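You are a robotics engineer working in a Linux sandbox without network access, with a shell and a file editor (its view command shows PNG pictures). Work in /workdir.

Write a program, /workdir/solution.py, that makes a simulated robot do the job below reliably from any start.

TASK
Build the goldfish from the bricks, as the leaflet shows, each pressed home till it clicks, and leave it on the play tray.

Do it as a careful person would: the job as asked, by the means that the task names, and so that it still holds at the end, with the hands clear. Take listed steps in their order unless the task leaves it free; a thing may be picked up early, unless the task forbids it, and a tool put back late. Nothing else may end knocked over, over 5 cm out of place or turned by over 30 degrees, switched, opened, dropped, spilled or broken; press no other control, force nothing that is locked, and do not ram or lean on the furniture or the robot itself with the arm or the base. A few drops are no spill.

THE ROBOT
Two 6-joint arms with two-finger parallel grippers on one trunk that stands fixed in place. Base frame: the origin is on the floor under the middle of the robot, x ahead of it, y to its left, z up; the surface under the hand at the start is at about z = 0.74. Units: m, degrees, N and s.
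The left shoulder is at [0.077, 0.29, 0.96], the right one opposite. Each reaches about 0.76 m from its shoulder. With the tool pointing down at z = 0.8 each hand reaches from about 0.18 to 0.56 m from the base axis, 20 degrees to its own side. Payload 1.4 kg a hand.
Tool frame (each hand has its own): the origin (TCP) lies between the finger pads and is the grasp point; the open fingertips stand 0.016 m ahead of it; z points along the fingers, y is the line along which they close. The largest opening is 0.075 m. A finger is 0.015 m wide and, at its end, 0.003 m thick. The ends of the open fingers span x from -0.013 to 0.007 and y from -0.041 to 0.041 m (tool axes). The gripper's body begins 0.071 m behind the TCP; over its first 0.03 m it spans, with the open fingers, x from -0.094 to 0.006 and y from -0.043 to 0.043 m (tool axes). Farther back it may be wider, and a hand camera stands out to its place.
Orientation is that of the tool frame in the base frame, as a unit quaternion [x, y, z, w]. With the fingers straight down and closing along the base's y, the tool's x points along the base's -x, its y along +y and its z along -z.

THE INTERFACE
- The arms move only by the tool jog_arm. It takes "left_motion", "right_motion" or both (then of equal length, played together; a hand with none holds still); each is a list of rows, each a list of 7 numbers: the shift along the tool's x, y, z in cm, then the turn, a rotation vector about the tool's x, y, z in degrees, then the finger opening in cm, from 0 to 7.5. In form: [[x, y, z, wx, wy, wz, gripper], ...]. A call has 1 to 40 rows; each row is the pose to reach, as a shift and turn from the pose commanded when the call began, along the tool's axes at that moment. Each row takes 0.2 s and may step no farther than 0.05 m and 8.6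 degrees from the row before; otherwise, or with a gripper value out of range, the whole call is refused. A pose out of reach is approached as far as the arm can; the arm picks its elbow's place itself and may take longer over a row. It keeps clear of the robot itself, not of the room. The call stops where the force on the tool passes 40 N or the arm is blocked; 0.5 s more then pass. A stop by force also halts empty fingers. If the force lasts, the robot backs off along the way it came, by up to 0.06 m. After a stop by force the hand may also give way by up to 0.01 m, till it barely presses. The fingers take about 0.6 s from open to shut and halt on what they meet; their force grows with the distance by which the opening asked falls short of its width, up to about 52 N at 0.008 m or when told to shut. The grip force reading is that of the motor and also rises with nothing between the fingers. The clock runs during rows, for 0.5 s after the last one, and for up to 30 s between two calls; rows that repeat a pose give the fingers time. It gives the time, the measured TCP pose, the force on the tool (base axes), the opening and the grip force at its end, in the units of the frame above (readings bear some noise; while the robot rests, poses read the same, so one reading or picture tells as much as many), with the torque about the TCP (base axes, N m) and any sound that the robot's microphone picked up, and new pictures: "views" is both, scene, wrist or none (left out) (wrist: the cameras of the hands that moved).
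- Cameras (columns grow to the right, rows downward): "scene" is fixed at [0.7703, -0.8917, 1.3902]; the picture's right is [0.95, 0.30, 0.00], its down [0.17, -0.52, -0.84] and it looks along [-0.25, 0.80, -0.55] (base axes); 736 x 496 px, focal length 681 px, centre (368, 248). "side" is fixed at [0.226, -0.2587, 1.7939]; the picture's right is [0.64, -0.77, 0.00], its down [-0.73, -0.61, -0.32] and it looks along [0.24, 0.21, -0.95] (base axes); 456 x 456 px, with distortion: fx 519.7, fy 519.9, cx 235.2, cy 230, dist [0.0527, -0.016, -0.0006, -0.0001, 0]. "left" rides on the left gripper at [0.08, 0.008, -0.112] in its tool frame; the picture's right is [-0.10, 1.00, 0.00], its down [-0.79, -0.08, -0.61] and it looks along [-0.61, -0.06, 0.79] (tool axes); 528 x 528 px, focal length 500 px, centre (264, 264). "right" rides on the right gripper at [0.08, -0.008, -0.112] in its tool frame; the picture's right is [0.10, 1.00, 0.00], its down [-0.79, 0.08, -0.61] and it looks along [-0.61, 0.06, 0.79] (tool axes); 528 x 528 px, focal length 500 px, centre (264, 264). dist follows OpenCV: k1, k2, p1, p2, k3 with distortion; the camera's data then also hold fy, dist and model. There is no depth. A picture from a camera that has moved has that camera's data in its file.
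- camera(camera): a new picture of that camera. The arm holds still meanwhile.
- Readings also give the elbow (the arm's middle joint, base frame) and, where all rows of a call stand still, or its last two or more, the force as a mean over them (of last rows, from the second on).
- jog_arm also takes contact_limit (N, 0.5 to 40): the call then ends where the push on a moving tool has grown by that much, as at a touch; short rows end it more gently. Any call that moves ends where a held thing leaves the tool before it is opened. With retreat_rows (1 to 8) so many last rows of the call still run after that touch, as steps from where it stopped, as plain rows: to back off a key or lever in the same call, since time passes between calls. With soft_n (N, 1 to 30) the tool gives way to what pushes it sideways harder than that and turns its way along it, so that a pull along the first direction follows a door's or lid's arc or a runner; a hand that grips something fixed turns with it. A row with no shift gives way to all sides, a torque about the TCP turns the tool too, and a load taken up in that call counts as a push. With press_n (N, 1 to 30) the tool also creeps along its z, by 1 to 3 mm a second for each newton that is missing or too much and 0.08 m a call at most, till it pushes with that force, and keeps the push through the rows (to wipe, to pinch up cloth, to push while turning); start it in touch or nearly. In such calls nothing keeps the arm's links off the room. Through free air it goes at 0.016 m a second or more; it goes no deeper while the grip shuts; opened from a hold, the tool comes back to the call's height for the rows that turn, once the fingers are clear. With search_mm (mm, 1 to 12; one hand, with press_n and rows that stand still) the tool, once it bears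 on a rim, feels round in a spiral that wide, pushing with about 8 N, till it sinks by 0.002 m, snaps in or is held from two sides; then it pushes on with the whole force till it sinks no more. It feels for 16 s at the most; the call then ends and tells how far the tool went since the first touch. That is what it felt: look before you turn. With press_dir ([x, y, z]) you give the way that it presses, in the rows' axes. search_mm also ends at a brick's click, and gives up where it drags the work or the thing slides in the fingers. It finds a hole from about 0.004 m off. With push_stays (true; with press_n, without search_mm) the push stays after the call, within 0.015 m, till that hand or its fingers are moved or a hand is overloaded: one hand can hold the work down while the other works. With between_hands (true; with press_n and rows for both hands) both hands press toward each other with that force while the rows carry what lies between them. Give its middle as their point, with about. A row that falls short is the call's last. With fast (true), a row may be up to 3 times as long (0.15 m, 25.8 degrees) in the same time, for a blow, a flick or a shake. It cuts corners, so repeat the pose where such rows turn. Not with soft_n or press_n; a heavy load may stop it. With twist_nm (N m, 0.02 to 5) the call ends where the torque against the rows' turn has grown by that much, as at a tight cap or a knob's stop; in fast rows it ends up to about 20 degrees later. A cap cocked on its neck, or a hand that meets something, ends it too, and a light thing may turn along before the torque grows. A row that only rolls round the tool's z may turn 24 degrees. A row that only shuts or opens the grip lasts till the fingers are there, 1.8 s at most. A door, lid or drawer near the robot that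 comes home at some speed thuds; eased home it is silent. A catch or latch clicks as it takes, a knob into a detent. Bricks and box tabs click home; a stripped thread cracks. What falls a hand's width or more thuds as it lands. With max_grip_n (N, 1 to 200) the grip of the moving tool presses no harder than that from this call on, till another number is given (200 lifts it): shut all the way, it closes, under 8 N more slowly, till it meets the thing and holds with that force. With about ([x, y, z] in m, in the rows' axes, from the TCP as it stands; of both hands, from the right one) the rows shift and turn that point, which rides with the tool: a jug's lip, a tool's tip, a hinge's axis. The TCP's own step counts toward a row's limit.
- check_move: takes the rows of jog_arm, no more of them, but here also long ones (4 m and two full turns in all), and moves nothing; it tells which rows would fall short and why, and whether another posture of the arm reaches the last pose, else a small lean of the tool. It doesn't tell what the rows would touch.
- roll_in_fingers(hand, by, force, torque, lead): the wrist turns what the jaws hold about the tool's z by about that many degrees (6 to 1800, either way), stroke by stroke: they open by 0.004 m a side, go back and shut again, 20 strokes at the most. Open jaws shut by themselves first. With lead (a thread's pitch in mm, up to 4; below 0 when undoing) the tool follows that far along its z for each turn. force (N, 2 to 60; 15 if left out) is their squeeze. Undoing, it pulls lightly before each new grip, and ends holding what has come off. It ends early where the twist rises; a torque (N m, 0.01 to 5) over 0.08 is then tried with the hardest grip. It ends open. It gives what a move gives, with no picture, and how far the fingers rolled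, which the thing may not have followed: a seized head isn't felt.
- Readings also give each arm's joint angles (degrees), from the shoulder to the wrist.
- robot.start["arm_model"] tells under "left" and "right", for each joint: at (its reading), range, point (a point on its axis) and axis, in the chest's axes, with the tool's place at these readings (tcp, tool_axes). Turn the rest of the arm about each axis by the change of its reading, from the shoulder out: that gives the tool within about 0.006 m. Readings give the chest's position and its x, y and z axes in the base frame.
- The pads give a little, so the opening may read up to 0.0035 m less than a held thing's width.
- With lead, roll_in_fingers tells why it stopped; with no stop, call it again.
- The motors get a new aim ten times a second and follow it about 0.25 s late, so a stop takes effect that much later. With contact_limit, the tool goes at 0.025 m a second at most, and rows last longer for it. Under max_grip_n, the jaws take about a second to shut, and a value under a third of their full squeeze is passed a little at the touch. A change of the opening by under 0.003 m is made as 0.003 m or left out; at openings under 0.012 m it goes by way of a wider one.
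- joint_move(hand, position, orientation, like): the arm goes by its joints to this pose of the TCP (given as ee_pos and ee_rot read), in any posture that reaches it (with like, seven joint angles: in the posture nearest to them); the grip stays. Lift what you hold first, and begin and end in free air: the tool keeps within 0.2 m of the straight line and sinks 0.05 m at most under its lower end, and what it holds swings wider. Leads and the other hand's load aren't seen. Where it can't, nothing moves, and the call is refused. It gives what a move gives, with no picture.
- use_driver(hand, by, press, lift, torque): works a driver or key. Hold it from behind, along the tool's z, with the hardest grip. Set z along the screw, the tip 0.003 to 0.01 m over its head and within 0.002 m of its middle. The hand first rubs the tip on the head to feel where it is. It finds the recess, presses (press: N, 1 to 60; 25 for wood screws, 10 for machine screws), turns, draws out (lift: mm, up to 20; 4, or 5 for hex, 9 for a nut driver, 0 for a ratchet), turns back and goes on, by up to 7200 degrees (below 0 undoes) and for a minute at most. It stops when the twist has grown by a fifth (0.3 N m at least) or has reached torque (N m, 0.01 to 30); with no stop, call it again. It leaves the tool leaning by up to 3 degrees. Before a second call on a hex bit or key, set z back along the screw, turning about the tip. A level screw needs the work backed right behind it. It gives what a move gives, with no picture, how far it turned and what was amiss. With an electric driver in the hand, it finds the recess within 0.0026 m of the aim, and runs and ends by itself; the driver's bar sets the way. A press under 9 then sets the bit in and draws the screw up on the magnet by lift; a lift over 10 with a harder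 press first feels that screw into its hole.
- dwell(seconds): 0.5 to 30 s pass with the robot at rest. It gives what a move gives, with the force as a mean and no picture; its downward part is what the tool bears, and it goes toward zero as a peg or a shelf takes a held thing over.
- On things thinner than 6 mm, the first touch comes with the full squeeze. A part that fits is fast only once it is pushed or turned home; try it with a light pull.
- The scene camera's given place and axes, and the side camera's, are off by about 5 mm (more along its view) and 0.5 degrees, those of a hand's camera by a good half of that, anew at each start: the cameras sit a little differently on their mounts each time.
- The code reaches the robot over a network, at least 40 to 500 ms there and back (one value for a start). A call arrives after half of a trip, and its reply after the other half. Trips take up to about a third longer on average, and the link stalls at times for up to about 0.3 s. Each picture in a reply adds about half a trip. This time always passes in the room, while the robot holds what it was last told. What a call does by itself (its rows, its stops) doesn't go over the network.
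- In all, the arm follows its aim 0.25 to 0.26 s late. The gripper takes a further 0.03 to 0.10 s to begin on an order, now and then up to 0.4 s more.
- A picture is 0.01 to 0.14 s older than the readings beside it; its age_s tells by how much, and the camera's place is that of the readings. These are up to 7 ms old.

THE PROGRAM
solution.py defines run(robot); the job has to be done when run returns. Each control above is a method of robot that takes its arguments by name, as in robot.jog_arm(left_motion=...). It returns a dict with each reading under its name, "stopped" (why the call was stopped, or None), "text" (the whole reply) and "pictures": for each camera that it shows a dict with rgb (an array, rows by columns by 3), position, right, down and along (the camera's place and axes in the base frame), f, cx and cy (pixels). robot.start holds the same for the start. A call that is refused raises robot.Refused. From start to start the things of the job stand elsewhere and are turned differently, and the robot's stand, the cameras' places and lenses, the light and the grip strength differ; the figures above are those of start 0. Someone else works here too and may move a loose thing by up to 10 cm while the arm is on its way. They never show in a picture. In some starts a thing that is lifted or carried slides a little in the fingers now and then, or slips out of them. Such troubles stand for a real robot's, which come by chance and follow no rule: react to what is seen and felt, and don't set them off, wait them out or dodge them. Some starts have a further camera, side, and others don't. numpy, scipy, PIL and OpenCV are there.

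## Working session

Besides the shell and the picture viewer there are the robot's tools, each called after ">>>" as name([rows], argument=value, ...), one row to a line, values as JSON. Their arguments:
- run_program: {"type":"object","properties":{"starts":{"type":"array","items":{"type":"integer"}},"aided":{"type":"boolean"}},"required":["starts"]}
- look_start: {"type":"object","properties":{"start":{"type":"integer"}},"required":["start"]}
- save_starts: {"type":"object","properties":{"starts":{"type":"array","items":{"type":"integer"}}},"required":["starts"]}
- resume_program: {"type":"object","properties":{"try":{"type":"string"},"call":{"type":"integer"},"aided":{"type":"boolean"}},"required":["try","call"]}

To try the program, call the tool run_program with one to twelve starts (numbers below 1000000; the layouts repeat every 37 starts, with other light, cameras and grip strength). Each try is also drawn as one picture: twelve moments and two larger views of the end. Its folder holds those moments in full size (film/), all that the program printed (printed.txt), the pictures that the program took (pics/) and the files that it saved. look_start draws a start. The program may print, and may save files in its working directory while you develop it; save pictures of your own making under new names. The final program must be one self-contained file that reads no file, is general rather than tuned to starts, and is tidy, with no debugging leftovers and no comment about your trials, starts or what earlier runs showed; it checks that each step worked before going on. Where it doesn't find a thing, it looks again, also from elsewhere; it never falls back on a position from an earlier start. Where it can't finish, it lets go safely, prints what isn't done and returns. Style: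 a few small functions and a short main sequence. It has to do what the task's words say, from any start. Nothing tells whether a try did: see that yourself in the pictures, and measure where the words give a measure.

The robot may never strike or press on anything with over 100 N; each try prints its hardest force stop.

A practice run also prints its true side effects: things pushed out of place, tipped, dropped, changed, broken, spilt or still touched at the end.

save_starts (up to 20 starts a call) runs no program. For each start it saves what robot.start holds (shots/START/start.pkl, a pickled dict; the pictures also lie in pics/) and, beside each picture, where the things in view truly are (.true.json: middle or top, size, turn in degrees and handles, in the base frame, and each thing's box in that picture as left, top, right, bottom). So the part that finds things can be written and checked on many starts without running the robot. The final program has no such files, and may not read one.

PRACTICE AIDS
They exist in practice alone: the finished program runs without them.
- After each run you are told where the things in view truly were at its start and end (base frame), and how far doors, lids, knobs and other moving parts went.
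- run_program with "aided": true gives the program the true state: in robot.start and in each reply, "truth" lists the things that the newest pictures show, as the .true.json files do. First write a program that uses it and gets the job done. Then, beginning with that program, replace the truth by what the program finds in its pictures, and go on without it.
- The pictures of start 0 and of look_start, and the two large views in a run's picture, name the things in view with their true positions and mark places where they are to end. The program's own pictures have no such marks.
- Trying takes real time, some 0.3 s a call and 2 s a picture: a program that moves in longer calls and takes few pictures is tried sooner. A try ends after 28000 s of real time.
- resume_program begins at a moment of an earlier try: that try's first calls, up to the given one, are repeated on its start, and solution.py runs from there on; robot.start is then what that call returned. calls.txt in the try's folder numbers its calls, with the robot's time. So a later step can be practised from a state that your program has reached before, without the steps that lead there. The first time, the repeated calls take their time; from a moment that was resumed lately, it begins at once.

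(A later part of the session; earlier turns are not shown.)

```bash
cd /workdir && ls && ls src dev runs | head -200 && wc -l src/* && cat build.sh
```

```text
build.sh
dev
pics
runs
shots
solution.py
src
start0
dev:
adopt.py
arm0.py
c_arm_old.py
common.py
contact.png
contact.py
contact1.png
drop.py
e1.py
e10.py
e100.py
e101.py
e102.py
e103.py
e104.py
e105.py
e106.py
e107.py
e108.py
e109.py
e11.py
e110.py
e12.py
e13.out
e13.py
e14.py
e15.py
e16.py
e17.py
e18.py
e19.py
e2.pkl
e2.py
e20.py
e21.py
e22.py
e23.py
e24.py
e25.py
e26.py
e3.py
e30.py
e31.py
e32.py
e33.py
e34.py
e35.py
e36.py
e37.py
e4.py
e40.py
e41.py
e42.py
e43.py
e44.py
e45.py
e46.py
e47.py
e48.py
e49.py
e5.py
e50.py
e51.py
e52.py
e53.py
e53b.py
e54.py
e55.py
e56.py
e57.py
e58.py
e59.py
e6.py
e60.py
e61.py
e62.py
e63.py
e7.py
e70.py
e71.py
e72.py
e73.py
e74.py
e75.py
e76.py
e77.py
e78.py
e8.py
e80.py
e81.py
e82.py
e83.py
e84.py
e85.py
e86.py
e87.py
e88.py
e89.py
e9.py
e90.py
e91.py
e92.py
e93.py
e94.py
e95.py
e96.py
e97.py
e98.py
e99.py
ed.py
extra.pkl
flip.py
gauge.py
kin.py
leaf.pkl
lg.py
lint.py
m1.py
m10.py
m2.py
m3.py
m4.py
m5.py
m6.py
m7.py
m8.py
m9.pkl
m9.py
m_0.png
m_1.png
m_2.png
mkset.py
mounts.pkl
o0
o1
only_survey.py
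p1.py
p2.py
p20.py
p21.py
p22.py
p23.py
p24.py
p25.py
p26.py
p27.py
p28.py
p29.py
p30.py
resume.py
rows.pkl
s1.log
s2.log
short.py
show.py
solution.py
solution_019_full.py
solution_049.py
src_015
src_016
src_017
src_018
src_019
src_036
src_037
src_049
stray_577.pkl
stray_578.pkl
stray_580.pkl
stray_581.pkl
stray_582.pkl
stray_583.pkl
stray_584.pkl
stray_585.pkl
stray_lab.pkl
sumr.py
survey.pkl
tap.py
tr.sh
trace.py
ts.sh
up_a.pkl
up_b.pkl
v.png
v0.png
v1.png
v2.png
views.pkl
vis0.py
x0.py
x1.py
x10.py
x11.py
x12.py
x13.py
x2.py
x3.py
x4.py
x5.py
   207 src/a_geom.py
   234 src/b2_find.py
   175 src/b_vision.py
   227 src/c_arm.py
   316 src/d_plan.py
    77 src/e_scene.py
   196 src/f_job.py
   202 src/g_handle.py
   266 src/h_seat.py
   112 src/z_main.py
  2012 total
#!/bin/sh
# usage: build.sh [extra dev files]   -> solution.py ; dev/solution.py is the plain build for offline tests
cd /workdir; cat src/a_geom.py src/b_vision.py src/b2_find.py src/c_arm.py $(ls src/[d-z]*.py 2>/dev/null) > dev/solution.py; cat dev/solution.py "$@" > solution.py
```

```bash
cd /workdir && cat src/a_geom.py src/b_vision.py
```

```text
"""Builds the brick goldfish on the blue base plate with two soft arms and their hand cameras."""
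from contextlib import suppress
from functools import cache
from itertools import permutations, product

import cv2
import numpy as np
from numpy.linalg import inv, norm
from scipy.spatial.transform import Rotation

# ---------------------------------------------------------------- frames

UP = np.array([0.0, 0.0, 1.0])


def frame(rot=np.eye(3), pos=(0, 0, 0)):
    pose = np.eye(4)
    pose[:3, :3], pose[:3, 3] = rot, pos
    return pose


def turn(axes, degrees):
    return Rotation.from_euler(axes, degrees, degrees=True).as_matrix()


def flat(x, y, z, yaw=0.0):
    return frame(turn('z', yaw), (x, y, z))


def twist(step):
    return frame(Rotation.from_rotvec(step[3:]).as_matrix(), step[:3])


def untwist(pose):
    return np.r_[pose[:3, 3], Rotation.from_matrix(pose[:3, :3]).as_rotvec()]


def apply(pose, points):
    return points @ pose[:3, :3].T + pose[:3, 3]


def raised(pose, height):
    return flat(0, 0, height) @ pose


def yaw_of(pose):
    return np.degrees(np.arctan2(pose[1, 0], pose[0, 0]))


def lean_of(pose):
    return np.degrees(np.arccos(np.clip(pose[2, 2], -1, 1)))


def unit(vector):
    return vector / norm(vector)


def wrap(angle, period=360.0):
    return (angle + period / 2) % period - period / 2


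def segment(a, b, step=0.002):
    """Points on a straight edge, each with the edge's direction."""
    a, b = np.array(a, float), np.array(b, float)
    count = max(int(norm(b - a) / step), 1)
    along = (np.arange(count)[:, None] + 0.5) / count
    return np.hstack([a + along * (b - a), np.tile((b - a) / norm(b - a), (count, 1))])


def circle(x, y, z, radius, count):
    a = (np.arange(count) + 0.5) * 2 * np.pi / count
    return np.stack([x + radius * np.cos(a), y + radius * np.sin(a), z + 0 * a,
                     -np.sin(a), np.cos(a), 0 * a], 1)


# ---------------------------------------------------------------- bricks

PITCH, PLATE, SEAM, FACETED = 0.016, 0.0064, 0.00025, 0.983
STUD_HEIGHT, STUD_RADIUS, STUD_BORE = 0.004, 0.00468, 0.00288
WALL, TUBE_RADII = 0.0028, (0.0048, 0.0065)
TRAY_TOP, TRAY_HALF = 0.744, np.array([0.317, 0.137])


class Shape:
    """A kind of brick. Origin: the middle of its underside; a slope runs down toward +x."""

    def __init__(self, colour, length, width, plates, form='box'):
        self.colour, self.form = colour, form
        self.name = f"{colour} {width}x{length} " + {'box': '', 'round': 'round ', 'slope': 'sloped '}[form] \
            + ('plate' if plates == 1 else 'brick')
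        a, b, h = length * PITCH / 2 - SEAM, width * PITCH / 2 - SEAM, plates * PLATE
        a, b = (FACETED * a, FACETED * b) if form == 'round' else (a, b)
        self.height, self.extent = h, np.array([a, b, (h + STUD_HEIGHT) / 2])
        self.middle = self.extent * UP
        self.period = 360 if form == 'slope' else 180 if length > width else 90 if length > 1 else 30
        self.studs = np.array([((i - (length - 1) / 2) * PITCH, (j - (width - 1) / 2) * PITCH)
                               for i in range(1 if form == 'slope' else length) for j in range(width)])
        self.cylinders = np.array([(x, y, STUD_RADIUS, h, h + STUD_HEIGHT) for x, y in self.studs]
                                  + [(0, 0, a, 0, h)] * (form == 'round'))
        edges, planes = [], []
        if form == 'round':
            edges += [circle(0, 0, z, a, 24 * length) for z in (0, h)]
            self.corners = np.vstack(edges)[::3, :3]
        else:
            front = [(a, PLATE), (PITCH - SEAM - a, h)] if form == 'slope' else [(a, h)]
            profile = [(-a, 0), (a, 0), *front, (-a, h)]
            planes += [(0, 1, 0, b), (0, -1, 0, b)]
            for (x0, z0), (x1, z1) in zip(profile, profile[1:] + profile[:1]):
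                edges += [segment((x0, y, z0), (x1, y, z1)) for y in (-b, b)]
                edges.append(segment((x0, -b, z0), (x0, b, z0)))
                normal = np.array([z1 - z0, 0, x0 - x1]) / np.hypot(z1 - z0, x0 - x1)
                planes.append((*normal, normal @ (x0, 0, z0)))
            self.corners = np.array([(x, y, z) for x, z in profile for y in (-b, b)])
        for x, y in self.studs:
            edges += [circle(x, y, h + STUD_HEIGHT, STUD_RADIUS, 16), circle(x, y, h, STUD_RADIUS, 16),
                      circle(x, y, h + STUD_HEIGHT, STUD_BORE, 16)]
        self.edges, self.planes = np.vstack(edges), np.array(planes)
        tubes = [circle((i - length / 2) * PITCH, (j - width / 2) * PITCH, 0, radius, 16)
                 for i, j, radius in product(range(1, length), range(1, width), TUBE_RADII) if form != 'round']
        self.hollow = np.vstack([self.edges[self.edges[:, 2] == 0] * (1 - WALL / a, 1 - WALL / b, 1, 1, 1, 1), *tubes])

    def outline(self, eye):
        """The fixed edges, and the flanks of the round parts as they show from `eye`."""
        x, y, radius, low, high = self.cylinders.T
        bearing = np.arctan2(eye[1] - y, eye[0] - x)
        spread = np.arccos(np.minimum(radius / np.hypot(eye[0] - x, eye[1] - y), 1))
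        edges = [self.edges] + [self.hollow] * int(eye[2] < 0)
        for a in (bearing - spread, bearing + spread):
            for share in (np.arange(8) + 0.5) / 8:
                keep = (high - low > 0.005) | (int(share * 8) % 4 == 2)
                edges.append(np.stack([x + radius * np.cos(a), y + radius * np.sin(a),
                                       low + share * (high - low), 0 * a, 0 * a, 1 + 0 * a], 1)[keep])
        return np.vstack(edges)

    def hides(self, points, eye, grow):
        """Which of the points this brick, grown by `grow`, covers as seen from `eye`."""
        ray, (x, y, radius, low, high) = eye - points + 1e-9, self.cylinders.T
        dx, dy = points[:, :1] - x, points[:, 1:2] - y
        a, b = ray[:, :1] ** 2 + ray[:, 1:2] ** 2, dx * ray[:, :1] + dy * ray[:, 1:2]
        root = np.sqrt(np.maximum(b * b - a * (dx * dx + dy * dy - (radius + grow) ** 2), 0))
        below, above = (low - grow - points[:, 2:]) / ray[:, 2:], (high + grow - points[:, 2:]) / ray[:, 2:]
        enter = np.maximum((-b - root) / a, np.minimum(below, above)).clip(0)
        leave = np.minimum((-b + root) / a, np.maximum(below, above)).clip(None, 1)
        hidden = (enter < leave).any(1)
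        if len(self.planes):
            rate = ray @ self.planes[:, :3].T
            cross = (self.planes[:, 3] + grow - points @ self.planes[:, :3].T) / rate
            hidden |= np.where(rate < 0, cross, 0).max(1).clip(0) < np.where(rate > 0, cross, 1).min(1).clip(None, 1)
        return hidden

    def touches(self, points, grow):
        """Whether any of the points lies in this brick, grown by `grow`."""
        points = points[(np.abs(points - self.middle) < self.extent + grow).all(1)]
        if not len(points):
            return False
        x, y, radius, low, high = self.cylinders.T
        inside = (np.hypot(points[:, :1] - x, points[:, 1:2] - y) < radius + grow) \
            & (points[:, 2:] > low - grow) & (points[:, 2:] < high + grow)
        return inside.any() or (len(self.planes) > 0
                                and (points @ self.planes[:, :3].T < self.planes[:, 3] + grow).all(1).any())


def squared(pose):
    """The pose without its lean, if that is slight."""
    return flat(*pose[:3, 3], yaw_of(pose)) if lean_of(pose) < 5 else pose


def on_table(pose):
    return flat(*pose[:2, 3], TRAY_TOP, yaw_of(pose))


def spins(shape, pose):
    """All poses in which the brick looks the same."""
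    return np.array([pose @ flat(0, 0, 0, yaw) for yaw in range(0, 360, shape.period)])


BASE = Shape('blue', 10, 6, 1)
ORANGE_SLOPE = Shape('orange', 2, 2, 3, 'slope')
EYE = Shape('black', 1, 1, 3, 'round')


def seat(column, level, yaw=0.0, row=3.0):
    """A place on the base plate: the brick's middle in studs from the corner, its underside in plates."""
    return flat((column - 5) * PITCH, (row - 3) * PITCH, (level + 1) * PLATE, yaw)


LEAFLET = [
    (Shape('green', 2, 2, 3, 'round'), seat(2, 0)),
    (Shape('light blue', 3, 2, 3), seat(5.5, 0)),
    (Shape('green', 2, 2, 1, 'round'), seat(2, 3)),
    (Shape('white', 4, 2, 1), seat(5, 3)),
    (Shape('orange', 4, 2, 3), seat(3, 4)),
    (Shape('orange', 3, 2, 3), seat(6.5, 4)),
    (Shape('yellow', 4, 2, 1), seat(5, 7, 90)),
    (Shape('orange', 4, 2, 1), seat(2, 7)),
    (Shape('orange', 3, 2, 1), seat(7.5, 7)),
    (ORANGE_SLOPE, seat(3, 8, 180)),
    (Shape('orange', 2, 2, 3), seat(5, 8)),
    (Shape('red', 2, 2, 3, 'slope'), seat(1, 8)),
    (Shape('white', 2, 1, 3), seat(6.5, 8, 90)),
    (EYE, seat(7.5, 8, row=2.5)),
    (EYE, seat(7.5, 8, row=3.5)),
    (Shape('red', 3, 2, 3, 'slope'), seat(4.5, 11, 180)),
    (ORANGE_SLOPE, seat(7, 11)),
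]


# ---------------------------------------------------------------- fitting outlines to pictures

# A finger's rim in tool axes, y counted outward from its inner face: up the flared side, over the tip, down its back.
FINGER = np.array([(-28.5, 0.5, -10), (-6.6, 0.1, 15.9), (4.8, 0.1, 16), (5.5, 2.6, 16),
                   (5.7, 7.45, -11.4), (6.2, 14.7, -30)]) / 1000
FINGER_ROOT = np.array([(6.5, 30, -56), (-67, 30, -56), (-67, 0, -56), (6.5, 0, -56)]) / 1000
GRIPPER_ROW = 400
LOOSE, HELD, LYING = [0.01] * 3 + [0.1] * 3, [0.003] * 3 + [0.04] * 3, [0.01, 0.01, 0.005, 0.03, 0.03, 0.15]
ACROSS_SIGHT = [0.003, 0.003, 0.00002, 0.0005, 0.0005, 0.04]
DEPTHS = (0.96, 1, 1.04)


def merit_of(hit):
    return hit[1]


def finger(points, opening, side):
    return (points + (0, opening / 2, 0)) * (1, side, 1)


def camera_pose(picture):
    axes = np.stack([picture['right'], picture['down'], picture['along']], 1)
    return frame(Rotation.from_matrix(axes).as_matrix(), picture['position'])


def sample(image, pixels):
    pixels = pixels.astype(np.float32)
    return cv2.remap(image, pixels[..., 0], pixels[..., 1], cv2.INTER_LINEAR)


class View:
    """A picture with its camera's pose, its colour gradients and the part of it that isn't covered."""

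    def __init__(self, picture, pose=None):
        self.rgb, self.focal = np.ascontiguousarray(picture['rgb']), picture['f']
        self.centre = np.array([picture['cx'], picture['cy']]) - 0.5
        self.pose = camera_pose(picture) if pose is None else pose
        light = cv2.GaussianBlur(np.log(self.rgb.astype(np.float32) + 20), (0, 0), 0.9)
        self.gx, self.gy = cv2.Sobel(light, -1, 1, 0, scale=1 / 8), cv2.Sobel(light, -1, 0, 1, scale=1 / 8)
        self.free = np.zeros(self.rgb.shape[:2], np.uint8)
        self.free[4:-4, 4:-4] = 1
        self.slants = None

    def pixels(self, points):
        """Where points given in the camera's axes show."""
        return points[..., :2] / np.maximum(points[..., 2:], 0.01) * self.focal + self.centre

    def show(self, points):
        return self.pixels(apply(inv(self.pose), points))

    def ray(self, pixel):
        return self.pose[:3, :3] @ np.r_[(pixel - self.centre) / self.focal, 1]

    def grounded(self, pose):
        """The pose moved along the line of sight till it lies flat on the tray."""
        ray = (pose - self.pose)[:3, 3]
        return on_table(frame(pos=ray * (TRAY_TOP - pose[2, 3]) / ray[2]) @ pose)

    def cover_hand(self, mount, opening):
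        self.free[GRIPPER_ROW:] = 0
        for side in (1, -1):
            for piece in (FINGER[:5], np.r_[FINGER[[0, 4, 5]], FINGER_ROOT]):
                corners = self.pixels(apply(inv(mount), finger(piece, opening, side)))
                hull = cv2.convexHull(np.round(corners).astype(np.int32))
                cv2.fillConvexPoly(self.free, hull, 0)
                cv2.polylines(self.free, [hull], True, 0, 7)

    def edge_maps(self):
        """For eight directions, how clearly an edge facing that way runs through each pixel."""
        if self.slants is None:
            maps = []
            for angle in np.arange(8, dtype=np.float32) * np.float32(np.pi / 8):
                c, s = np.cos(angle), np.sin(angle)
                clear = (norm(self.gx * c + self.gy * s, axis=2) - norm(self.gx * s - self.gy * c, axis=2)).clip(0)
                maps.append(np.where(self.free, cv2.GaussianBlur(clear / (clear + 0.03), (0, 0), 1.2), 0.1))
            self.slants = np.array(maps, np.float32)
        return self.slants


def visible_edges(view, parts, pose, others=()):
    """Edge points of the parts, in the axes of `pose`, that neither they nor the others hide."""
    eye, edges = apply(inv(pose), view.pose[:3, 3]), []
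    for shape, place in parts:
        own = shape.outline(apply(inv(place), eye))
        edges.append(np.hstack([apply(place, own[:, :3]), own[:, 3:] @ place[:3, :3].T]))
    edges = np.vstack(edges)
    edges = edges[sample(view.free, view.show(apply(pose, edges[:, :3]))[None])[0] > 0]
    screens = [(shape, inv(place), -0.0002) for shape, place in parts]
    for shape, into, grow in screens + [(shape, inv(place) @ pose, 0.001) for shape, place in others]:
        edges = edges[~shape.hides(apply(into, edges[:, :3]), apply(into, eye), grow)]
    return edges


def project(view, edges, pose):
    into = inv(view.pose) @ pose
    points = apply(into, edges[:, :3])
    pixels = view.pixels(points)
    along = view.pixels(points + 1e-4 * edges[:, 3:] @ into[:3, :3].T) - pixels
    return points, pixels, along[:, ::-1] * (1, -1) / (norm(along, axis=1)[:, None] + 1e-12)


def nearest_edges(view, pixels, normals, spread):
    """How far along each normal the picture has a like edge, and how well that one agrees."""
    offsets = np.arange(-np.ceil(2.5 * spread) - 1, np.ceil(2.5 * spread) + 1.01, 0.5)
    spots = pixels[:, None] + offsets[:, None] * normals[:, None]
    gx, gy = sample(view.gx, spots), sample(view.gy, spots)
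    nx, ny = normals.astype(np.float32).T[:, :, None, None]
    across, along = norm(gx * nx + gy * ny, axis=2), norm(gx * ny - gy * nx, axis=2)
    clear = (across - along).clip(0)[:, 1:-1]
    peak = (across[:, 1:-1] >= across[:, :-2]) & (across[:, 1:-1] > across[:, 2:])
    merit = peak * clear / (clear + 0.05) * np.exp(-0.5 * (offsets[1:-1] / spread) ** 2)
    rows, best = np.arange(len(pixels)), merit.argmax(1)
    a, b, c = (across[rows, best + k] for k in range(3))
    return offsets[best + 1] + 0.25 * np.clip((a - c) / (a - 2 * b + c - 1e-9), -1, 1), merit[rows, best]


def snap(view, edges_at, pose, doubt, prior=None, spreads=(3, 3, 2, 2, 1.5, 1.5, 1, 1, 1, 1)):
    """Pulls a pose onto the picture's edges. `doubt`: how far it may be from the prior (m, rad; own axes)."""
    prior, stiffness = pose if prior is None else prior, np.diag(np.asarray(doubt, float) ** -2)
    for count, spread in enumerate(spreads):
        if count % 4 == 0:
            edges = edges_at(pose)
        if len(edges) < 20:
            return pose, 0.0
        points, pixels, normals = project(view, edges, pose)
        shift, weight = nearest_edges(view, pixels, normals, spread)
        pull = np.c_[normals, -(normals * points[:, :2]).sum(1) / points[:, 2]] * view.focal / points[:, 2:]
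        pull = pull @ view.pose[:3, :3].T @ pose[:3, :3]
        rates = np.c_[pull, np.cross(edges[:, :3], pull)]
        pose = pose @ twist(np.linalg.solve((rates.T * weight) @ rates + stiffness,
                                            (rates.T * weight) @ shift - stiffness @ untwist(inv(prior) @ pose)))
    return pose, float(weight.mean())


def slide(view, edges, pose, reach):
    """The pose shifted across the picture by up to `reach` pixels to where its edges agree best."""
    if len(edges) < 20:
        return pose, 0.0
    points, pixels, normals = project(view, edges[::len(edges) // 700 + 1], pose)
    maps = np.pad(view.edge_maps(), ((0, 0), (reach, reach), (reach, reach)), constant_values=0.1)
    slants = np.round(np.arctan2(normals[:, 1], normals[:, 0]) / np.pi * 8).astype(int) % 8
    size, total = 2 * reach + 1, 0
    for (x, y), slant in zip(np.round(pixels).astype(int).clip(0, np.array(view.free.shape[::-1]) - 1), slants):
        total = total + maps[slant, y:y + size, x:x + size]
    y, x = np.unravel_index(total.argmax(), total.shape)
    shift = view.pose[:3, :2] @ (x - reach, y - reach) * points[:, 2].mean() / view.focal
    return frame(pos=shift) @ pose, float(total[y, x]) / len(pixels)


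def fit(view, parts, pose, doubt, others=(), reach=0, yaws=(0,), depths=(1,)):
    """The pose of a group of bricks near the given one, and how well the picture agrees (0 to 1)."""
    def edges_at(place):
        return visible_edges(view, parts, place, others)

    start = pose
    if reach:
        eye = view.pose[:3, 3]
        guesses = [frame(pos=(pose[:3, 3] - eye) * (depth - 1)) @ pose @ flat(0, 0, 0, yaw)
                   for yaw in yaws for depth in depths]
        start = max((slide(view, edges_at(guess), guess, reach) for guess in guesses), key=merit_of)[0]
    return snap(view, edges_at, start, doubt, prior=pose)


def alone(shape):
    return [(shape, np.eye(4))]


def calibrate(view, tool, opening):
    """The camera's true place on the hand, from where the fingers show in its picture."""
    rims = [finger(FINGER, opening, side) for side in (1, -1)]
    edges = np.vstack([segment(a, b, 0.001) for rim in rims for a, b in zip(rim, rim[1:])])
    guesses = [frame(pos=view.pose[:3, 2] * depth) @ tool for depth in np.arange(-3, 4) * 0.003]
    start = max((slide(view, edges, guess, 30) for guess in guesses), key=merit_of)[0]
    seen, merit = snap(view, lambda _: edges, start, [0.003] * 3 + [0.004] * 3, prior=tool)
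    return inv(seen) @ view.pose, merit
```

```bash
cd /workdir && cat src/b2_find.py src/c_arm.py
```

```text
# ---------------------------------------------------------------- finding things

# Range of hue and least saturation, with the tray taken as neutral grey.
HUES = {'red': (-15, 12, 0.4), 'orange': (12, 32, 0.48), 'yellow': (32, 55, 0.58), 'green': (95, 165, 0.25),
        'light blue': (175, 212, 0.2), 'blue': (212, 245, 0.3)}
PATCHY = ('white', 'black')  # Shade or glare makes parts of these look like the tray.
TRAY_CORNERS = np.array([(1, 1, 0), (-1, 1, 0), (-1, -1, 0), (1, -1, 0)]) * (*TRAY_HALF, 0)
HOPS = [flat(i * PITCH, j * PITCH, 0) for i, j in product((0, -1, 1), repeat=2)]


class Brick:
    """A loose brick, with how surely it was recognised."""

    def __init__(self, shape, pose, score=1.0):
        self.shape, self.pose, self.score = shape, pose, score

    def astray(self):
        return lean_of(self.pose) > 10 or self.pose[2, 3] > TRAY_TOP + 0.006


def from_above(view):
    """The picture as a camera straight over the table would show things that lie on it."""
    size, height, focal = np.array([400, 240]), 10.0, 2500.0
    pose = frame(np.array([[0, 1, 0], [1, 0, 0], [0, 0, -1]]), (0.5, 0, TRAY_TOP + height))
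    corners = apply(flat(0.5, 0, TRAY_TOP), TRAY_CORNERS)
    wanted = apply(inv(pose), corners)[:, :2] / height * focal + size / 2 - 0.5
    warp = cv2.getPerspectiveTransform(np.float32(view.show(corners)), np.float32(wanted))
    rgb = cv2.warpPerspective(cv2.GaussianBlur(view.rgb, (0, 0), 0.7), warp, size, borderMode=cv2.BORDER_REPLICATE)
    above = View({'rgb': rgb, 'f': focal, 'cx': size[0] / 2, 'cy': size[1] / 2}, pose)
    above.free = cv2.warpPerspective(view.free, warp, size)
    return above


def find_tray(view):
    """The tray's pose, its y axis pointing away from the robot, and how clearly its rim shows."""
    above = from_above(view)
    rim = np.vstack([segment(a, b, 0.008) for a, b in zip(TRAY_CORNERS, np.roll(TRAY_CORNERS, 1, 0))])
    hits = (slide(above, rim, flat(0.5, 0, TRAY_TOP, yaw), 80) for yaw in np.arange(-150, -30, 1.0))
    return max(hits, key=merit_of)


def silhouette(view, points, grow=0):
    mask, hull = np.zeros_like(view.free), cv2.convexHull(np.round(view.show(points)).astype(np.int32))
    cv2.fillConvexPoly(mask, hull, 1)
    return cv2.polylines(mask, [hull], True, 1, 2 * grow + 1)


def colour_masks(view, tray):
    """For each brick colour, the pixels that have it."""
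    rgb = cv2.GaussianBlur(view.rgb, (0, 0), 1)
    grid = np.mgrid[-0.9:0.9:60j, -0.85:0.85:25j, 0:1].reshape(3, -1).T * (*TRAY_HALF, 0)
    spots = view.show(apply(tray, grid))[None]
    shades = sample(rgb, spots)[sample(view.free, spots) > 0] + 1.0
    shades = shades[shades.max(1) < 1.6 * shades.min(1)]
    grey = np.median(shades, 0) if len(shades) > 10 else np.array([155, 143, 131])
    hue, saturation, value = cv2.split(cv2.cvtColor((rgb / grey).astype(np.float32), cv2.COLOR_RGB2HSV))
    hue = (hue + 60) % 360 - 60
    masks = {name: (low < hue) & (hue <= high) & (saturation > least) for name, (low, high, least) in HUES.items()}
    neutral = ((saturation < 0.2) & (view.free > 0)).astype(np.float32)
    window = (int(30 / max(view.pose[2, 3] - TRAY_TOP, 0.1)),) * 2
    around = cv2.blur(value * neutral, window) / (cv2.blur(neutral, window) + 1e-6)
    masks['white'] = (saturation < 0.17) & (value > 1.17 * around)
    masks['black'] = (saturation < 0.4) & (value < 0.58 * around)
    masks = {name: cv2.morphologyEx(np.uint8(mask) & view.free, cv2.MORPH_OPEN, np.ones((3, 3)))
             for name, mask in masks.items()}
    return {name: cv2.morphologyEx(mask, cv2.MORPH_CLOSE, np.ones((7, 7) if name in PATCHY else (3, 3)))
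            for name, mask in masks.items()}


def overlays(view, blob, shape, rotations, floor=TRAY_TOP, veiled=0):
    """For each rotation, the brick's pose on the floor that covers the blob best, and the share of it explained."""
    left, top, width, height = cv2.boundingRect(blob)
    eye, pad = view.pose[:3, 3], max(width, height, 100) // 2
    field = np.where(blob, 1, (veiled - 1.0) * (0.1 if shape.colour in PATCHY else 1)) * view.free
    field = np.pad(np.float32(field), pad)[top:top + height + 2 * pad, left:left + width + 2 * pad]

    def under(pixel, rotation):
        ray, level = view.ray(pixel), floor + np.abs(rotation[2]) @ shape.extent
        return frame(rotation, eye + ray * (level - eye[2]) / min(ray[2], -0.05) - rotation @ shape.middle)

    middle = np.array([left + width / 2, top + height / 2])
    for rotation in rotations:
        corners = view.show(apply(under(middle, rotation), shape.corners))
        size = np.ceil(np.ptp(corners, axis=0)[::-1]).astype(int) + 1
        if (size <= field.shape).all():
            stamp = np.zeros(size, np.float32)
            cv2.fillConvexPoly(stamp, cv2.convexHull(np.round(corners - corners.min(0)).astype(np.int32)), 1)
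            _, best, _, spot = cv2.minMaxLoc(cv2.matchTemplate(field, stamp, cv2.TM_CCORR))
            yield best / blob.sum(), under(middle + spot + (left - pad, top - pad) - corners.min(0), rotation)


def accounted(view, blob, shape, pose):
    """The share of the picture's edges, where the brick covers the blob, that are the brick's."""
    edges, off = visible_edges(view, alone(shape), pose), np.ones_like(blob)
    ends = [view.show(apply(pose, edges[:, :3] + along * edges[:, 3:])) for along in (-0.0011, 0.0011)]
    cv2.polylines(off, list(np.round(np.stack(ends, 1)).astype(np.int32)), False, 0)
    patch = cv2.dilate(blob & silhouette(view, apply(pose, shape.edges[:, :3]), 3), np.ones((5, 5))) > 0
    strength = view.edge_maps()[:, patch].max(0) ** 2
    return strength @ np.exp(-cv2.distanceTransform(off, cv2.DIST_L2, 3)[patch] ** 2 / 8) / (strength.sum() + 1e-6)


def explain(view, blob, guesses, thorough=False):
    """The likeliest brick, or None, given guesses of how much of a blob a shape explains at a pose."""
    guesses = sorted((guess for guess in guesses if guess[0] > 0.15), key=lambda guess: -guess[0])
    bricks, (tried, fitted) = [], (600, 20) if thorough else (48, 6)
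    guesses = [(*slide(view, visible_edges(view, alone(shape), pose), pose, 16 if shape.colour in PATCHY else 6),
                share, shape) for share, pose, shape in guesses[:tried] if share > guesses[0][0] - 0.3]
    for pose, _, share, shape in sorted(guesses, key=lambda guess: -guess[1] * (guess[2] + 0.5))[:fitted]:
        pose, merit = fit(view, alone(shape), pose, LOOSE if thorough else [0.004] * 3 + [0.015, 0.015, 0.1])
        bricks.append(Brick(shape, pose, merit and merit * (share + 0.5) * accounted(view, blob, shape, pose) / 0.8))
    return max(bricks, key=lambda brick: brick.score, default=None)


def upright(shape):
    return [turn('z', yaw) for yaw in np.arange(0, shape.period, {EYE: 360, BASE: 3}.get(shape, 7.5))]


@cache
def tumbled(shape):
    """Rotations, about 15 degrees apart, for all the ways in which a brick may have come to lie."""
    found = []
    for lean in range(0, 181, 15):
        count = 1 if shape is EYE else max(round(shape.period / 90 * np.ceil(5.9 * np.sin(np.radians(lean % 180)))), 1)
        found += [(yaw, lean, spin * shape.period / count) for yaw in range(0, 360, 12) for spin in range(count)]
    return turn('ZYZ', found)


def blobs_of(view, mask):
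    """The patches of a mask that show whole."""
    for contour in cv2.findContours(mask, cv2.RETR_EXTERNAL, cv2.CHAIN_APPROX_SIMPLE)[0]:
        blob = cv2.drawContours(np.zeros_like(mask), [contour], 0, 1, -1)
        if blob.sum() > 60 and (cv2.dilate(blob, np.ones((9, 9))) > view.free).sum() <= 25:
            yield blob


def detect(view, mask, shapes):
    """The bricks of these shapes that a colour's mask shows upright on the table."""
    bricks, blobs = [], list(blobs_of(view, mask))
    while blobs and shapes:
        blob = blobs.pop()
        guesses = [(*guess, shape) for shape in shapes for guess in overlays(view, blob, shape, upright(shape))]
        brick = explain(view, blob, guesses)
        if brick and brick.score > 0.52:
            bricks.append(brick)
            rest = np.uint8(blob > silhouette(view, apply(brick.pose, brick.shape.corners), 4))
            if 0.25 < rest.sum() / blob.sum() < 0.85:
                blobs += blobs_of(view, rest)
    return bricks


def detect_stray(view, mask, shape, things):
    """What a colour's mask shows of a brick that lies any way round, on the table or on the known things."""
    veiled, eye = np.zeros_like(mask), view.pose[:3, 3]
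    for other, pose in things:
        outline = silhouette(view, apply(pose, other.edges[:, :3]), 3) * (other is not BASE)
        alike = other.colour == shape.colour or (mask & outline).sum() > 0.5 * (view.free & outline).sum()
        veiled, mask = veiled | outline, mask & (1 - outline * alike)
    for blob in blobs_of(view, cv2.morphologyEx(mask, cv2.MORPH_OPEN, np.ones((5, 5)))):
        ray = view.ray(cv2.findNonZero(blob).mean((0, 1)))
        way = [eye + ray * (level - eye[2]) / min(ray[2], -0.05) for level in TRAY_TOP + np.arange(0.12, 0.02, -0.018)]
        floors = [point[2] - shape.extent[2] for point in way if not clear_of(things, point[None], 0.018)]
        guesses = [(*guess, shape) for floor in [TRAY_TOP] + floors
                   for guess in overlays(view, blob, shape, tumbled(shape), floor, veiled)]
        brick = explain(view, blob, guesses, thorough=True)
        if brick and brick.score > 0.58:
            yield brick


def likeness(view, masks, parts, pose, others=(), fuss=1):
    """The share of the picture that has the colour which the parts give it, less `fuss` times the share that hasn't."""
    votes, neutral = np.zeros(view.free.shape, np.int8), 1 - np.max([masks[colour] for colour in HUES], axis=0)
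    masks = {**masks, **dict.fromkeys(PATCHY, neutral), 'light blue': masks['light blue'] | masks['blue']}
    for shape, place in parts:
        covered = silhouette(view, apply(pose @ place, shape.corners)) > 0
        np.copyto(votes, masks[shape.colour].view(np.int8) * (1 + fuss) - fuss, where=covered)
    for shape, place in others:
        votes[silhouette(view, apply(place, shape.edges[:, :3])) > 0] = 0
    return (votes * view.free).mean()


def fit_brick(view, shape, pose, doubt, others, **search):
    """Like `fit`, for one brick that may lie well off the pose. Its edges fit fairly well a stud beside it, too."""
    hit = fit(view, alone(shape), pose, doubt, others, **search)
    beside = [fit(view, alone(shape), hit[0] @ hop, doubt, others, 8) for hop in HOPS[1:] if shape is not EYE]
    return max([hit, *beside], key=merit_of)


def fit_model(view, masks, parts, guess, others=(), trust=0.7):
    """Like `fit`, for the base plate with its bricks. Edges fit about as well a stud farther on, so colours decide."""
    pose, merit = fit(view, parts, guess, LOOSE, others, 30, (-3, 0, 3))
    for _ in range(6):
        hop = max(HOPS, key=lambda hop: likeness(view, masks, parts, pose @ hop, others)
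                  - trust * norm((pose @ hop - guess)[:2, 3]))
        if hop is HOPS[0]:
            break
        hit = fit(view, parts, pose @ hop, LOOSE, others, 6)
        if hit[1] < 0.97 * merit:
            break
        pose, merit = hit
    return pose, merit


def cast_about(view, parts, guess, others):
    """The pose of the model that fits best within about a stud and some degrees of the guess."""
    edges, thirds = visible_edges(view, parts, guess, others), np.array([-1, 0, 1]) * PITCH / 3
    starts = [slide(view, edges, guess @ flat(*change), 24)
              for change in product(thirds, thirds, (-0.004, 0, 0.004), (-2, 0, 2))]
    hits = [fit(view, parts, start, LOOSE, others, 6) for start, _ in sorted(starts, key=merit_of)[-5:]]
    return max(hits, key=merit_of)[0]


def blue_places(view, masks, tray):
    """The poses at which the base plate would best cover the blue that shows on the tray."""
    blue = masks['blue'] & silhouette(view, apply(tray, TRAY_CORNERS * (1.2, 1.4, 1)))
    count, labels = cv2.connectedComponents(cv2.dilate(blue, np.ones((15, 15))))
    sizes = np.bincount(labels[blue > 0], minlength=count)
    if sizes.max() < 300:
        return []
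    points = cv2.findNonZero(blue & (sizes[labels] > 0.2 * sizes.max()))
    blob = cv2.fillConvexPoly(np.zeros_like(blue), cv2.convexHull(points), 1)
    return [pose for _, pose in sorted(overlays(view, blob, BASE, upright(BASE)), key=lambda guess: -guess[0])[:2]]


def find_model(view, tray, parts, last, others=()):
    """Like `fit_model`, but the model may stand anywhere on the tray, facing roughly as it last did."""
    masks = colour_masks(view, tray)
    guesses = [max(spins(BASE, place), key=lambda pose: pose[:3, 0] @ last[:3, 0])
               for place in blue_places(view, masks, tray)]
    hits = [fit_model(view, masks, parts, guess, others, trust=0) for guess in guesses]
    near = fit_model(view, masks, parts, cast_about(view, parts, last, others), others, trust=0.2)
    return max([near, *hits],
               key=lambda hit: (hit[1] + 0.04 * (hit is near)) * likeness(view, masks, parts, hit[0], others))


# ---------------------------------------------------------------- the arms

HANDS = ('left', 'right')
ROOT = {'left': np.array([0.06, 0.3, 0.96]), 'right': np.array([0.06, -0.3, 0.96])}
UPPER_ARM, FOREARM, WRIST, HAND = 0.264, 0.2522, 0.0741, 0.1662
FINGER_SET, SHOULDER_SET, ELBOW_SET, FINGERTIP = 0.044, 0.02, np.radians(13.76), 0.016
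# Joints, in degrees: bearing, shoulder, elbow, wrist pitch, wrist side, roll.
LOWEST, HIGHEST = np.array([-140, -60, 20, -87, -87, -117]), np.array([140, 117, 170, 87, 87, 117])
RESERVE = np.array([10, 10, 17, 6, 15, 12])
STIFFNESS = np.array([80, 75, 75, 10, 10, 10])
LAG = np.array([0.28, 0.65, 0.5, 0.45, 0.6, 0.35])
RUN_UP = np.array([0, 2.2, 0, 2.0, 2.4, 2.0])
WIDEST = 0.075


class Trouble(Exception):
    """A step didn't work out."""


class Stopped(Trouble):
    """The robot ended a move by itself."""


def forward(hand, joints):
    bearing, shoulder, elbow, pitch, side, roll = np.radians(joints)
    out = np.array([np.cos(bearing), np.sin(bearing), 0])

    def link(angle):
        return np.sin(angle) * out + np.cos(angle) * UP

    total = shoulder + elbow + pitch
    z = np.cos(side) * link(total) + np.sin(side) * np.array([-out[1], out[0], 0])
    x = np.cos(roll) * link(total + np.pi / 2) + np.sin(roll) * np.cross(z, link(total + np.pi / 2))
    wrist = ROOT[hand] + SHOULDER_SET * out + UPPER_ARM * link(shoulder) \
        + FOREARM * link(shoulder + elbow - ELBOW_SET) + WRIST * link(total)
    return frame(np.stack([x, np.cross(z, x), z], 1), wrist + HAND * z + FINGER_SET * x)


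def inverse(hand, poses):
    """Joints for one or many tool poses; beyond reach, those of the stretched arm."""
    x, z = poses[..., :3, 0], poses[..., :3, 2]
    wrist = poses[..., :3, 3] - FINGER_SET * x - HAND * z - ROOT[hand]
    bearing = np.arctan2(wrist[..., 1], wrist[..., 0])
    c, s = np.cos(bearing), np.sin(bearing)
    (x_out, x_side, x_up), (z_out, z_side, z_up), (out, _, up) = (
        (v[..., 0] * c + v[..., 1] * s, v[..., 1] * c - v[..., 0] * s, v[..., 2]) for v in (x, z, wrist))
    total, side = np.arctan2(z_out, z_up) % (2 * np.pi), np.arcsin(np.clip(z_side, -1, 1))
    out, up = out - SHOULDER_SET - WRIST * np.sin(total), up - WRIST * np.cos(total)
    length = np.clip(np.hypot(out, up), 0.05, UPPER_ARM + FOREARM - 0.0012)
    elbow = np.arccos((length ** 2 - UPPER_ARM ** 2 - FOREARM ** 2) / (2 * UPPER_ARM * FOREARM)) + ELBOW_SET
    shoulder = np.arctan2(out, up) - np.arccos((UPPER_ARM ** 2 + length ** 2 - FOREARM ** 2) / (2 * UPPER_ARM * length))
    roll = np.arctan2(x_side / np.cos(side), x_out * np.cos(total) - x_up * np.sin(total))
    return np.degrees(np.stack([bearing, shoulder, elbow, total - shoulder - elbow, side, roll], -1))


def leeway(hand, poses):
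    """How far the joints keep from their limits, as a share of what they should keep in reserve."""
    joints = inverse(hand, poses)
    return (np.minimum(joints - LOWEST, HIGHEST - joints) / RESERVE).min(-1)


def jacobian(hand, joints, point):
    """How a point that rides with the tool shifts, and how the tool turns, for each radian of each joint."""
    here, columns = inv(forward(hand, joints)), []
    for step in np.eye(6) * 0.01:
        change = forward(hand, joints + step) @ here
        columns.append(np.r_[apply(change, point) - point, untwist(change)[3:]] / np.radians(0.01))
    return np.array(columns).T


def pointing(yaw, tilt):
    """Fingers down, the camera looking toward `yaw`, then tilted so that they point that way too."""
    return turn('ZY', [yaw, -tilt]) @ np.diag([-1.0, 1.0, -1.0])


def between(hand, start, end, stride):
    """Even steps in the joints, none of which shifts the tool by much more than `stride`."""
    step = untwist(inv(forward(hand, start)) @ forward(hand, end))
    count = int(max(norm(step[:3]), norm(step[3:]) / 3, np.abs(end - start).max() / 200) / stride) + 1
    return [start + (end - start) * k / count for k in range(1, count + 1)]


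class Arm:
    """One arm. Its poses are the readings, put right by what its camera has shown against the base plate."""

    def __init__(self, robot, hand):
        self.robot, self.hand, self.reply = robot, hand, robot.start
        self.error, self.offset, self.mount = np.eye(3), np.zeros(3), np.eye(4)
        self.command, self.adrift, self.lags = self.joints(), False, np.array([LAG, LAG])
        self.opening, self.load, self.clicks = WIDEST, None, 0

    def value(self, name):
        return self.reply[f'{self.hand}_{name}']

    def width(self):
        return self.value('grip_width')

    def reading(self):
        return frame(Rotation.from_quat(self.value('ee_rot')).as_matrix(), self.value('ee_pos'))

    def joints(self):
        return inverse(self.hand, self.reading())

    def swing(self, poses):
        x, y = poses[..., :2, 3].reshape(-1, 2).mean(0) - ROOT[self.hand][:2]
        return np.array([(x, -y, 0), (y, x, 0), (0, 0, np.hypot(x, y))]) / np.hypot(x, y)

    def tool(self, joints=None):
        pose = frame(pos=self.offset) @ (self.reading() if joints is None else forward(self.hand, joints))
        return frame(self.swing(pose) @ self.error @ self.swing(pose).T @ pose[:3, :3], pose[:3, 3])

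    def as_read(self, poses):
        """What the readings would be with the tool at one or many poses."""
        read, swing = poses.copy(), self.swing(poses)
        read[..., :3, :3] = swing @ self.error.T @ swing.T @ poses[..., :3, :3]
        read[..., :3, 3] -= self.offset
        return read

    def joints_for(self, pose):
        return inverse(self.hand, self.as_read(pose)).clip(LOWEST, HIGHEST)

    def level(self, pose, yaw=None):
        """Learns from the base plate, which lies flat on the tray but was seen at `pose`; returns where it is then."""
        seen, swing = inv(self.tool()) @ pose, self.swing(self.tool())
        fix = turn('z', yaw_of(pose) if yaw is None else yaw) @ pose[:3, :3].T
        self.error = swing.T @ fix @ swing @ self.error
        self.offset[2] += TRAY_TOP - (self.tool() @ seen)[2, 3]
        return self.tool() @ seen

    def carried(self):
        return [(self.load.shape, self.tool() @ self.load.pose)] if self.load else []

    def view(self):
        picture = (self.reply.get('pictures') or {}).get(self.hand) \
            or self.robot.camera(camera=self.hand)['pictures'][self.hand]
        view = View(picture, self.tool() @ self.mount)
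        view.cover_hand(self.mount, self.width())
        return view

    def reset(self):
        """In free air: makes the commanded pose, from which all rows count, a known one."""
        self.command, self.adrift = self.joints().clip(LOWEST + 1, HIGHEST - 1), False
        pose = forward(self.hand, self.command)
        self.reply = self.robot.joint_move(hand=self.hand, position=pose[:3, 3].tolist(),
                                           orientation=Rotation.from_matrix(pose[:3, :3]).as_quat().tolist())

    def play(self, path, opening=None, look=False):
        """Commands the joint positions one after another, in as many rows and calls as they need."""
        self.opening = self.opening if opening is None else float(np.clip(opening, 0, WIDEST))
        path = np.clip([self.command, *path], LOWEST, HIGHEST)
        path = [joints for start, end in zip(path, path[1:]) for joints in between(self.hand, start, end, 0.04)]
        while path:
            batch, path, back = path[:40], path[40:], inv(forward(self.hand, self.command))
            steps = [untwist(back @ forward(self.hand, joints)) for joints in batch]
            rows = [np.r_[step[:3] * 100, np.degrees(step[3:]), self.opening * 100].tolist() for step in steps]
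            options = {'views': 'wrist'} if look and not path else {}
            self.reply = self.robot.jog_arm(**{f'{self.hand}_motion': rows}, **options)
            self.command = batch[-1]
            heard = ' '.join(line for line in self.reply['text'].splitlines() if line.startswith('heard'))
            self.clicks += heard.count('click') - heard.count('pop')
            if self.reply['stopped'] or 'out of reach' in self.reply['text']:
                self.command, self.adrift = self.joints(), True
                raise Stopped(f"the {self.hand} arm was stopped: {self.reply['stopped'] or 'out of reach'}")

    def glide(self, path, opening=None, look=False, stride=0.032):
        """Moves through the joint positions, leading each joint by as much as its friction holds it back."""
        at, lead, rows, commands = self.joints(), np.zeros(6), [], []
        for start, end in zip([at, *path], path):
            steps = [start, *between(self.hand, start, end, stride)]
            rows += [*steps[1:-1], 0.35 * steps[-2] + 0.65 * end, end]
        for joints in rows + rows[-1:]:
            moving = np.abs(joints - at) > 0.15
            lead, at = np.where(moving, LAG * np.sign(joints - at), lead), np.where(moving, joints, at)
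            commands.append(joints + lead)
        self.play(commands, opening, look)

    def move(self, *poses, opening=None, look=False):
        self.glide([self.joints_for(pose) for pose in poses], opening, look, stride=0.014)

    def grip(self, opening):
        """Works the fingers once the arm bears on nothing; returns how wide they stand then."""
        if np.abs(self.command - self.joints()).max() > 2:
            self.relax()
        with suppress(Stopped):
            self.play([self.joints()] * 4, opening)
        return self.width()

    def axes(self):
        """As rows: outward in the plane of the arm, across that plane, and up."""
        return turn('z', self.joints()[0]).T

    def rates(self, point):
        """How a point shifts (m) and the tool turns (degrees) in these axes, for each degree of each joint."""
        shift, spin = np.split(jacobian(self.hand, self.joints(), point - self.offset), 2)
        return np.vstack([np.radians(self.axes() @ shift), self.axes() @ spin])

    def nudge(self, turns, sides):
        """Turns joints by less than they stick: each backs off to the given side and comes in with a run-up."""
        sides, goal, which = sides * (turns != 0), self.joints() + turns, (np.int8(sides > 0), range(6))
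        self.play([goal + sides * (share * RUN_UP - self.lags[which]) for share in (1, 0.7, 0.3, 0, 0)], look=True)
        short = np.clip(sides * (self.joints() - goal), -0.3, 0.3)
        self.lags[which] = np.clip(self.lags[which] + 0.3 * short, 0.4 * LAG, 1.6 * LAG)

    def bear(self, point, shift, force):
        """Shifts a point within the plane of the arm and then pushes there; both are given as (outward, up)."""
        rates, turns = self.rates(point), np.zeros(6)
        turns[1:4] = np.linalg.solve(rates[[0, 2, 4], 1:4], [*shift, 0])
        there = self.joints() + turns
        push = np.degrees(np.degrees(force @ rates[[0, 2]]) / STIFFNESS)
        if shift[1]:
            there += LAG * np.clip(turns / 0.3, -1, 1)
            path = [*np.linspace(self.command, there, 4)[1:], there + push / 2]
        else:
            path = np.linspace(self.command, there + push, 5)[1:-1]
        self.play([*path, there + push, there + push], look=True)

    def press(self, pose, point, force):
        """Holds the tool to a pose while it pushes straight down at a point."""
        goal = self.joints_for(pose) - np.degrees(np.degrees(force * self.rates(point)[2]) / STIFFNESS)
        with suppress(Stopped):
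            self.play([*np.linspace(self.command, goal, 5)[1:], goal], look=True)

    def relax(self):
        with suppress(Stopped):
            self.play(np.linspace(self.command, self.joints(), 3)[1:])
```

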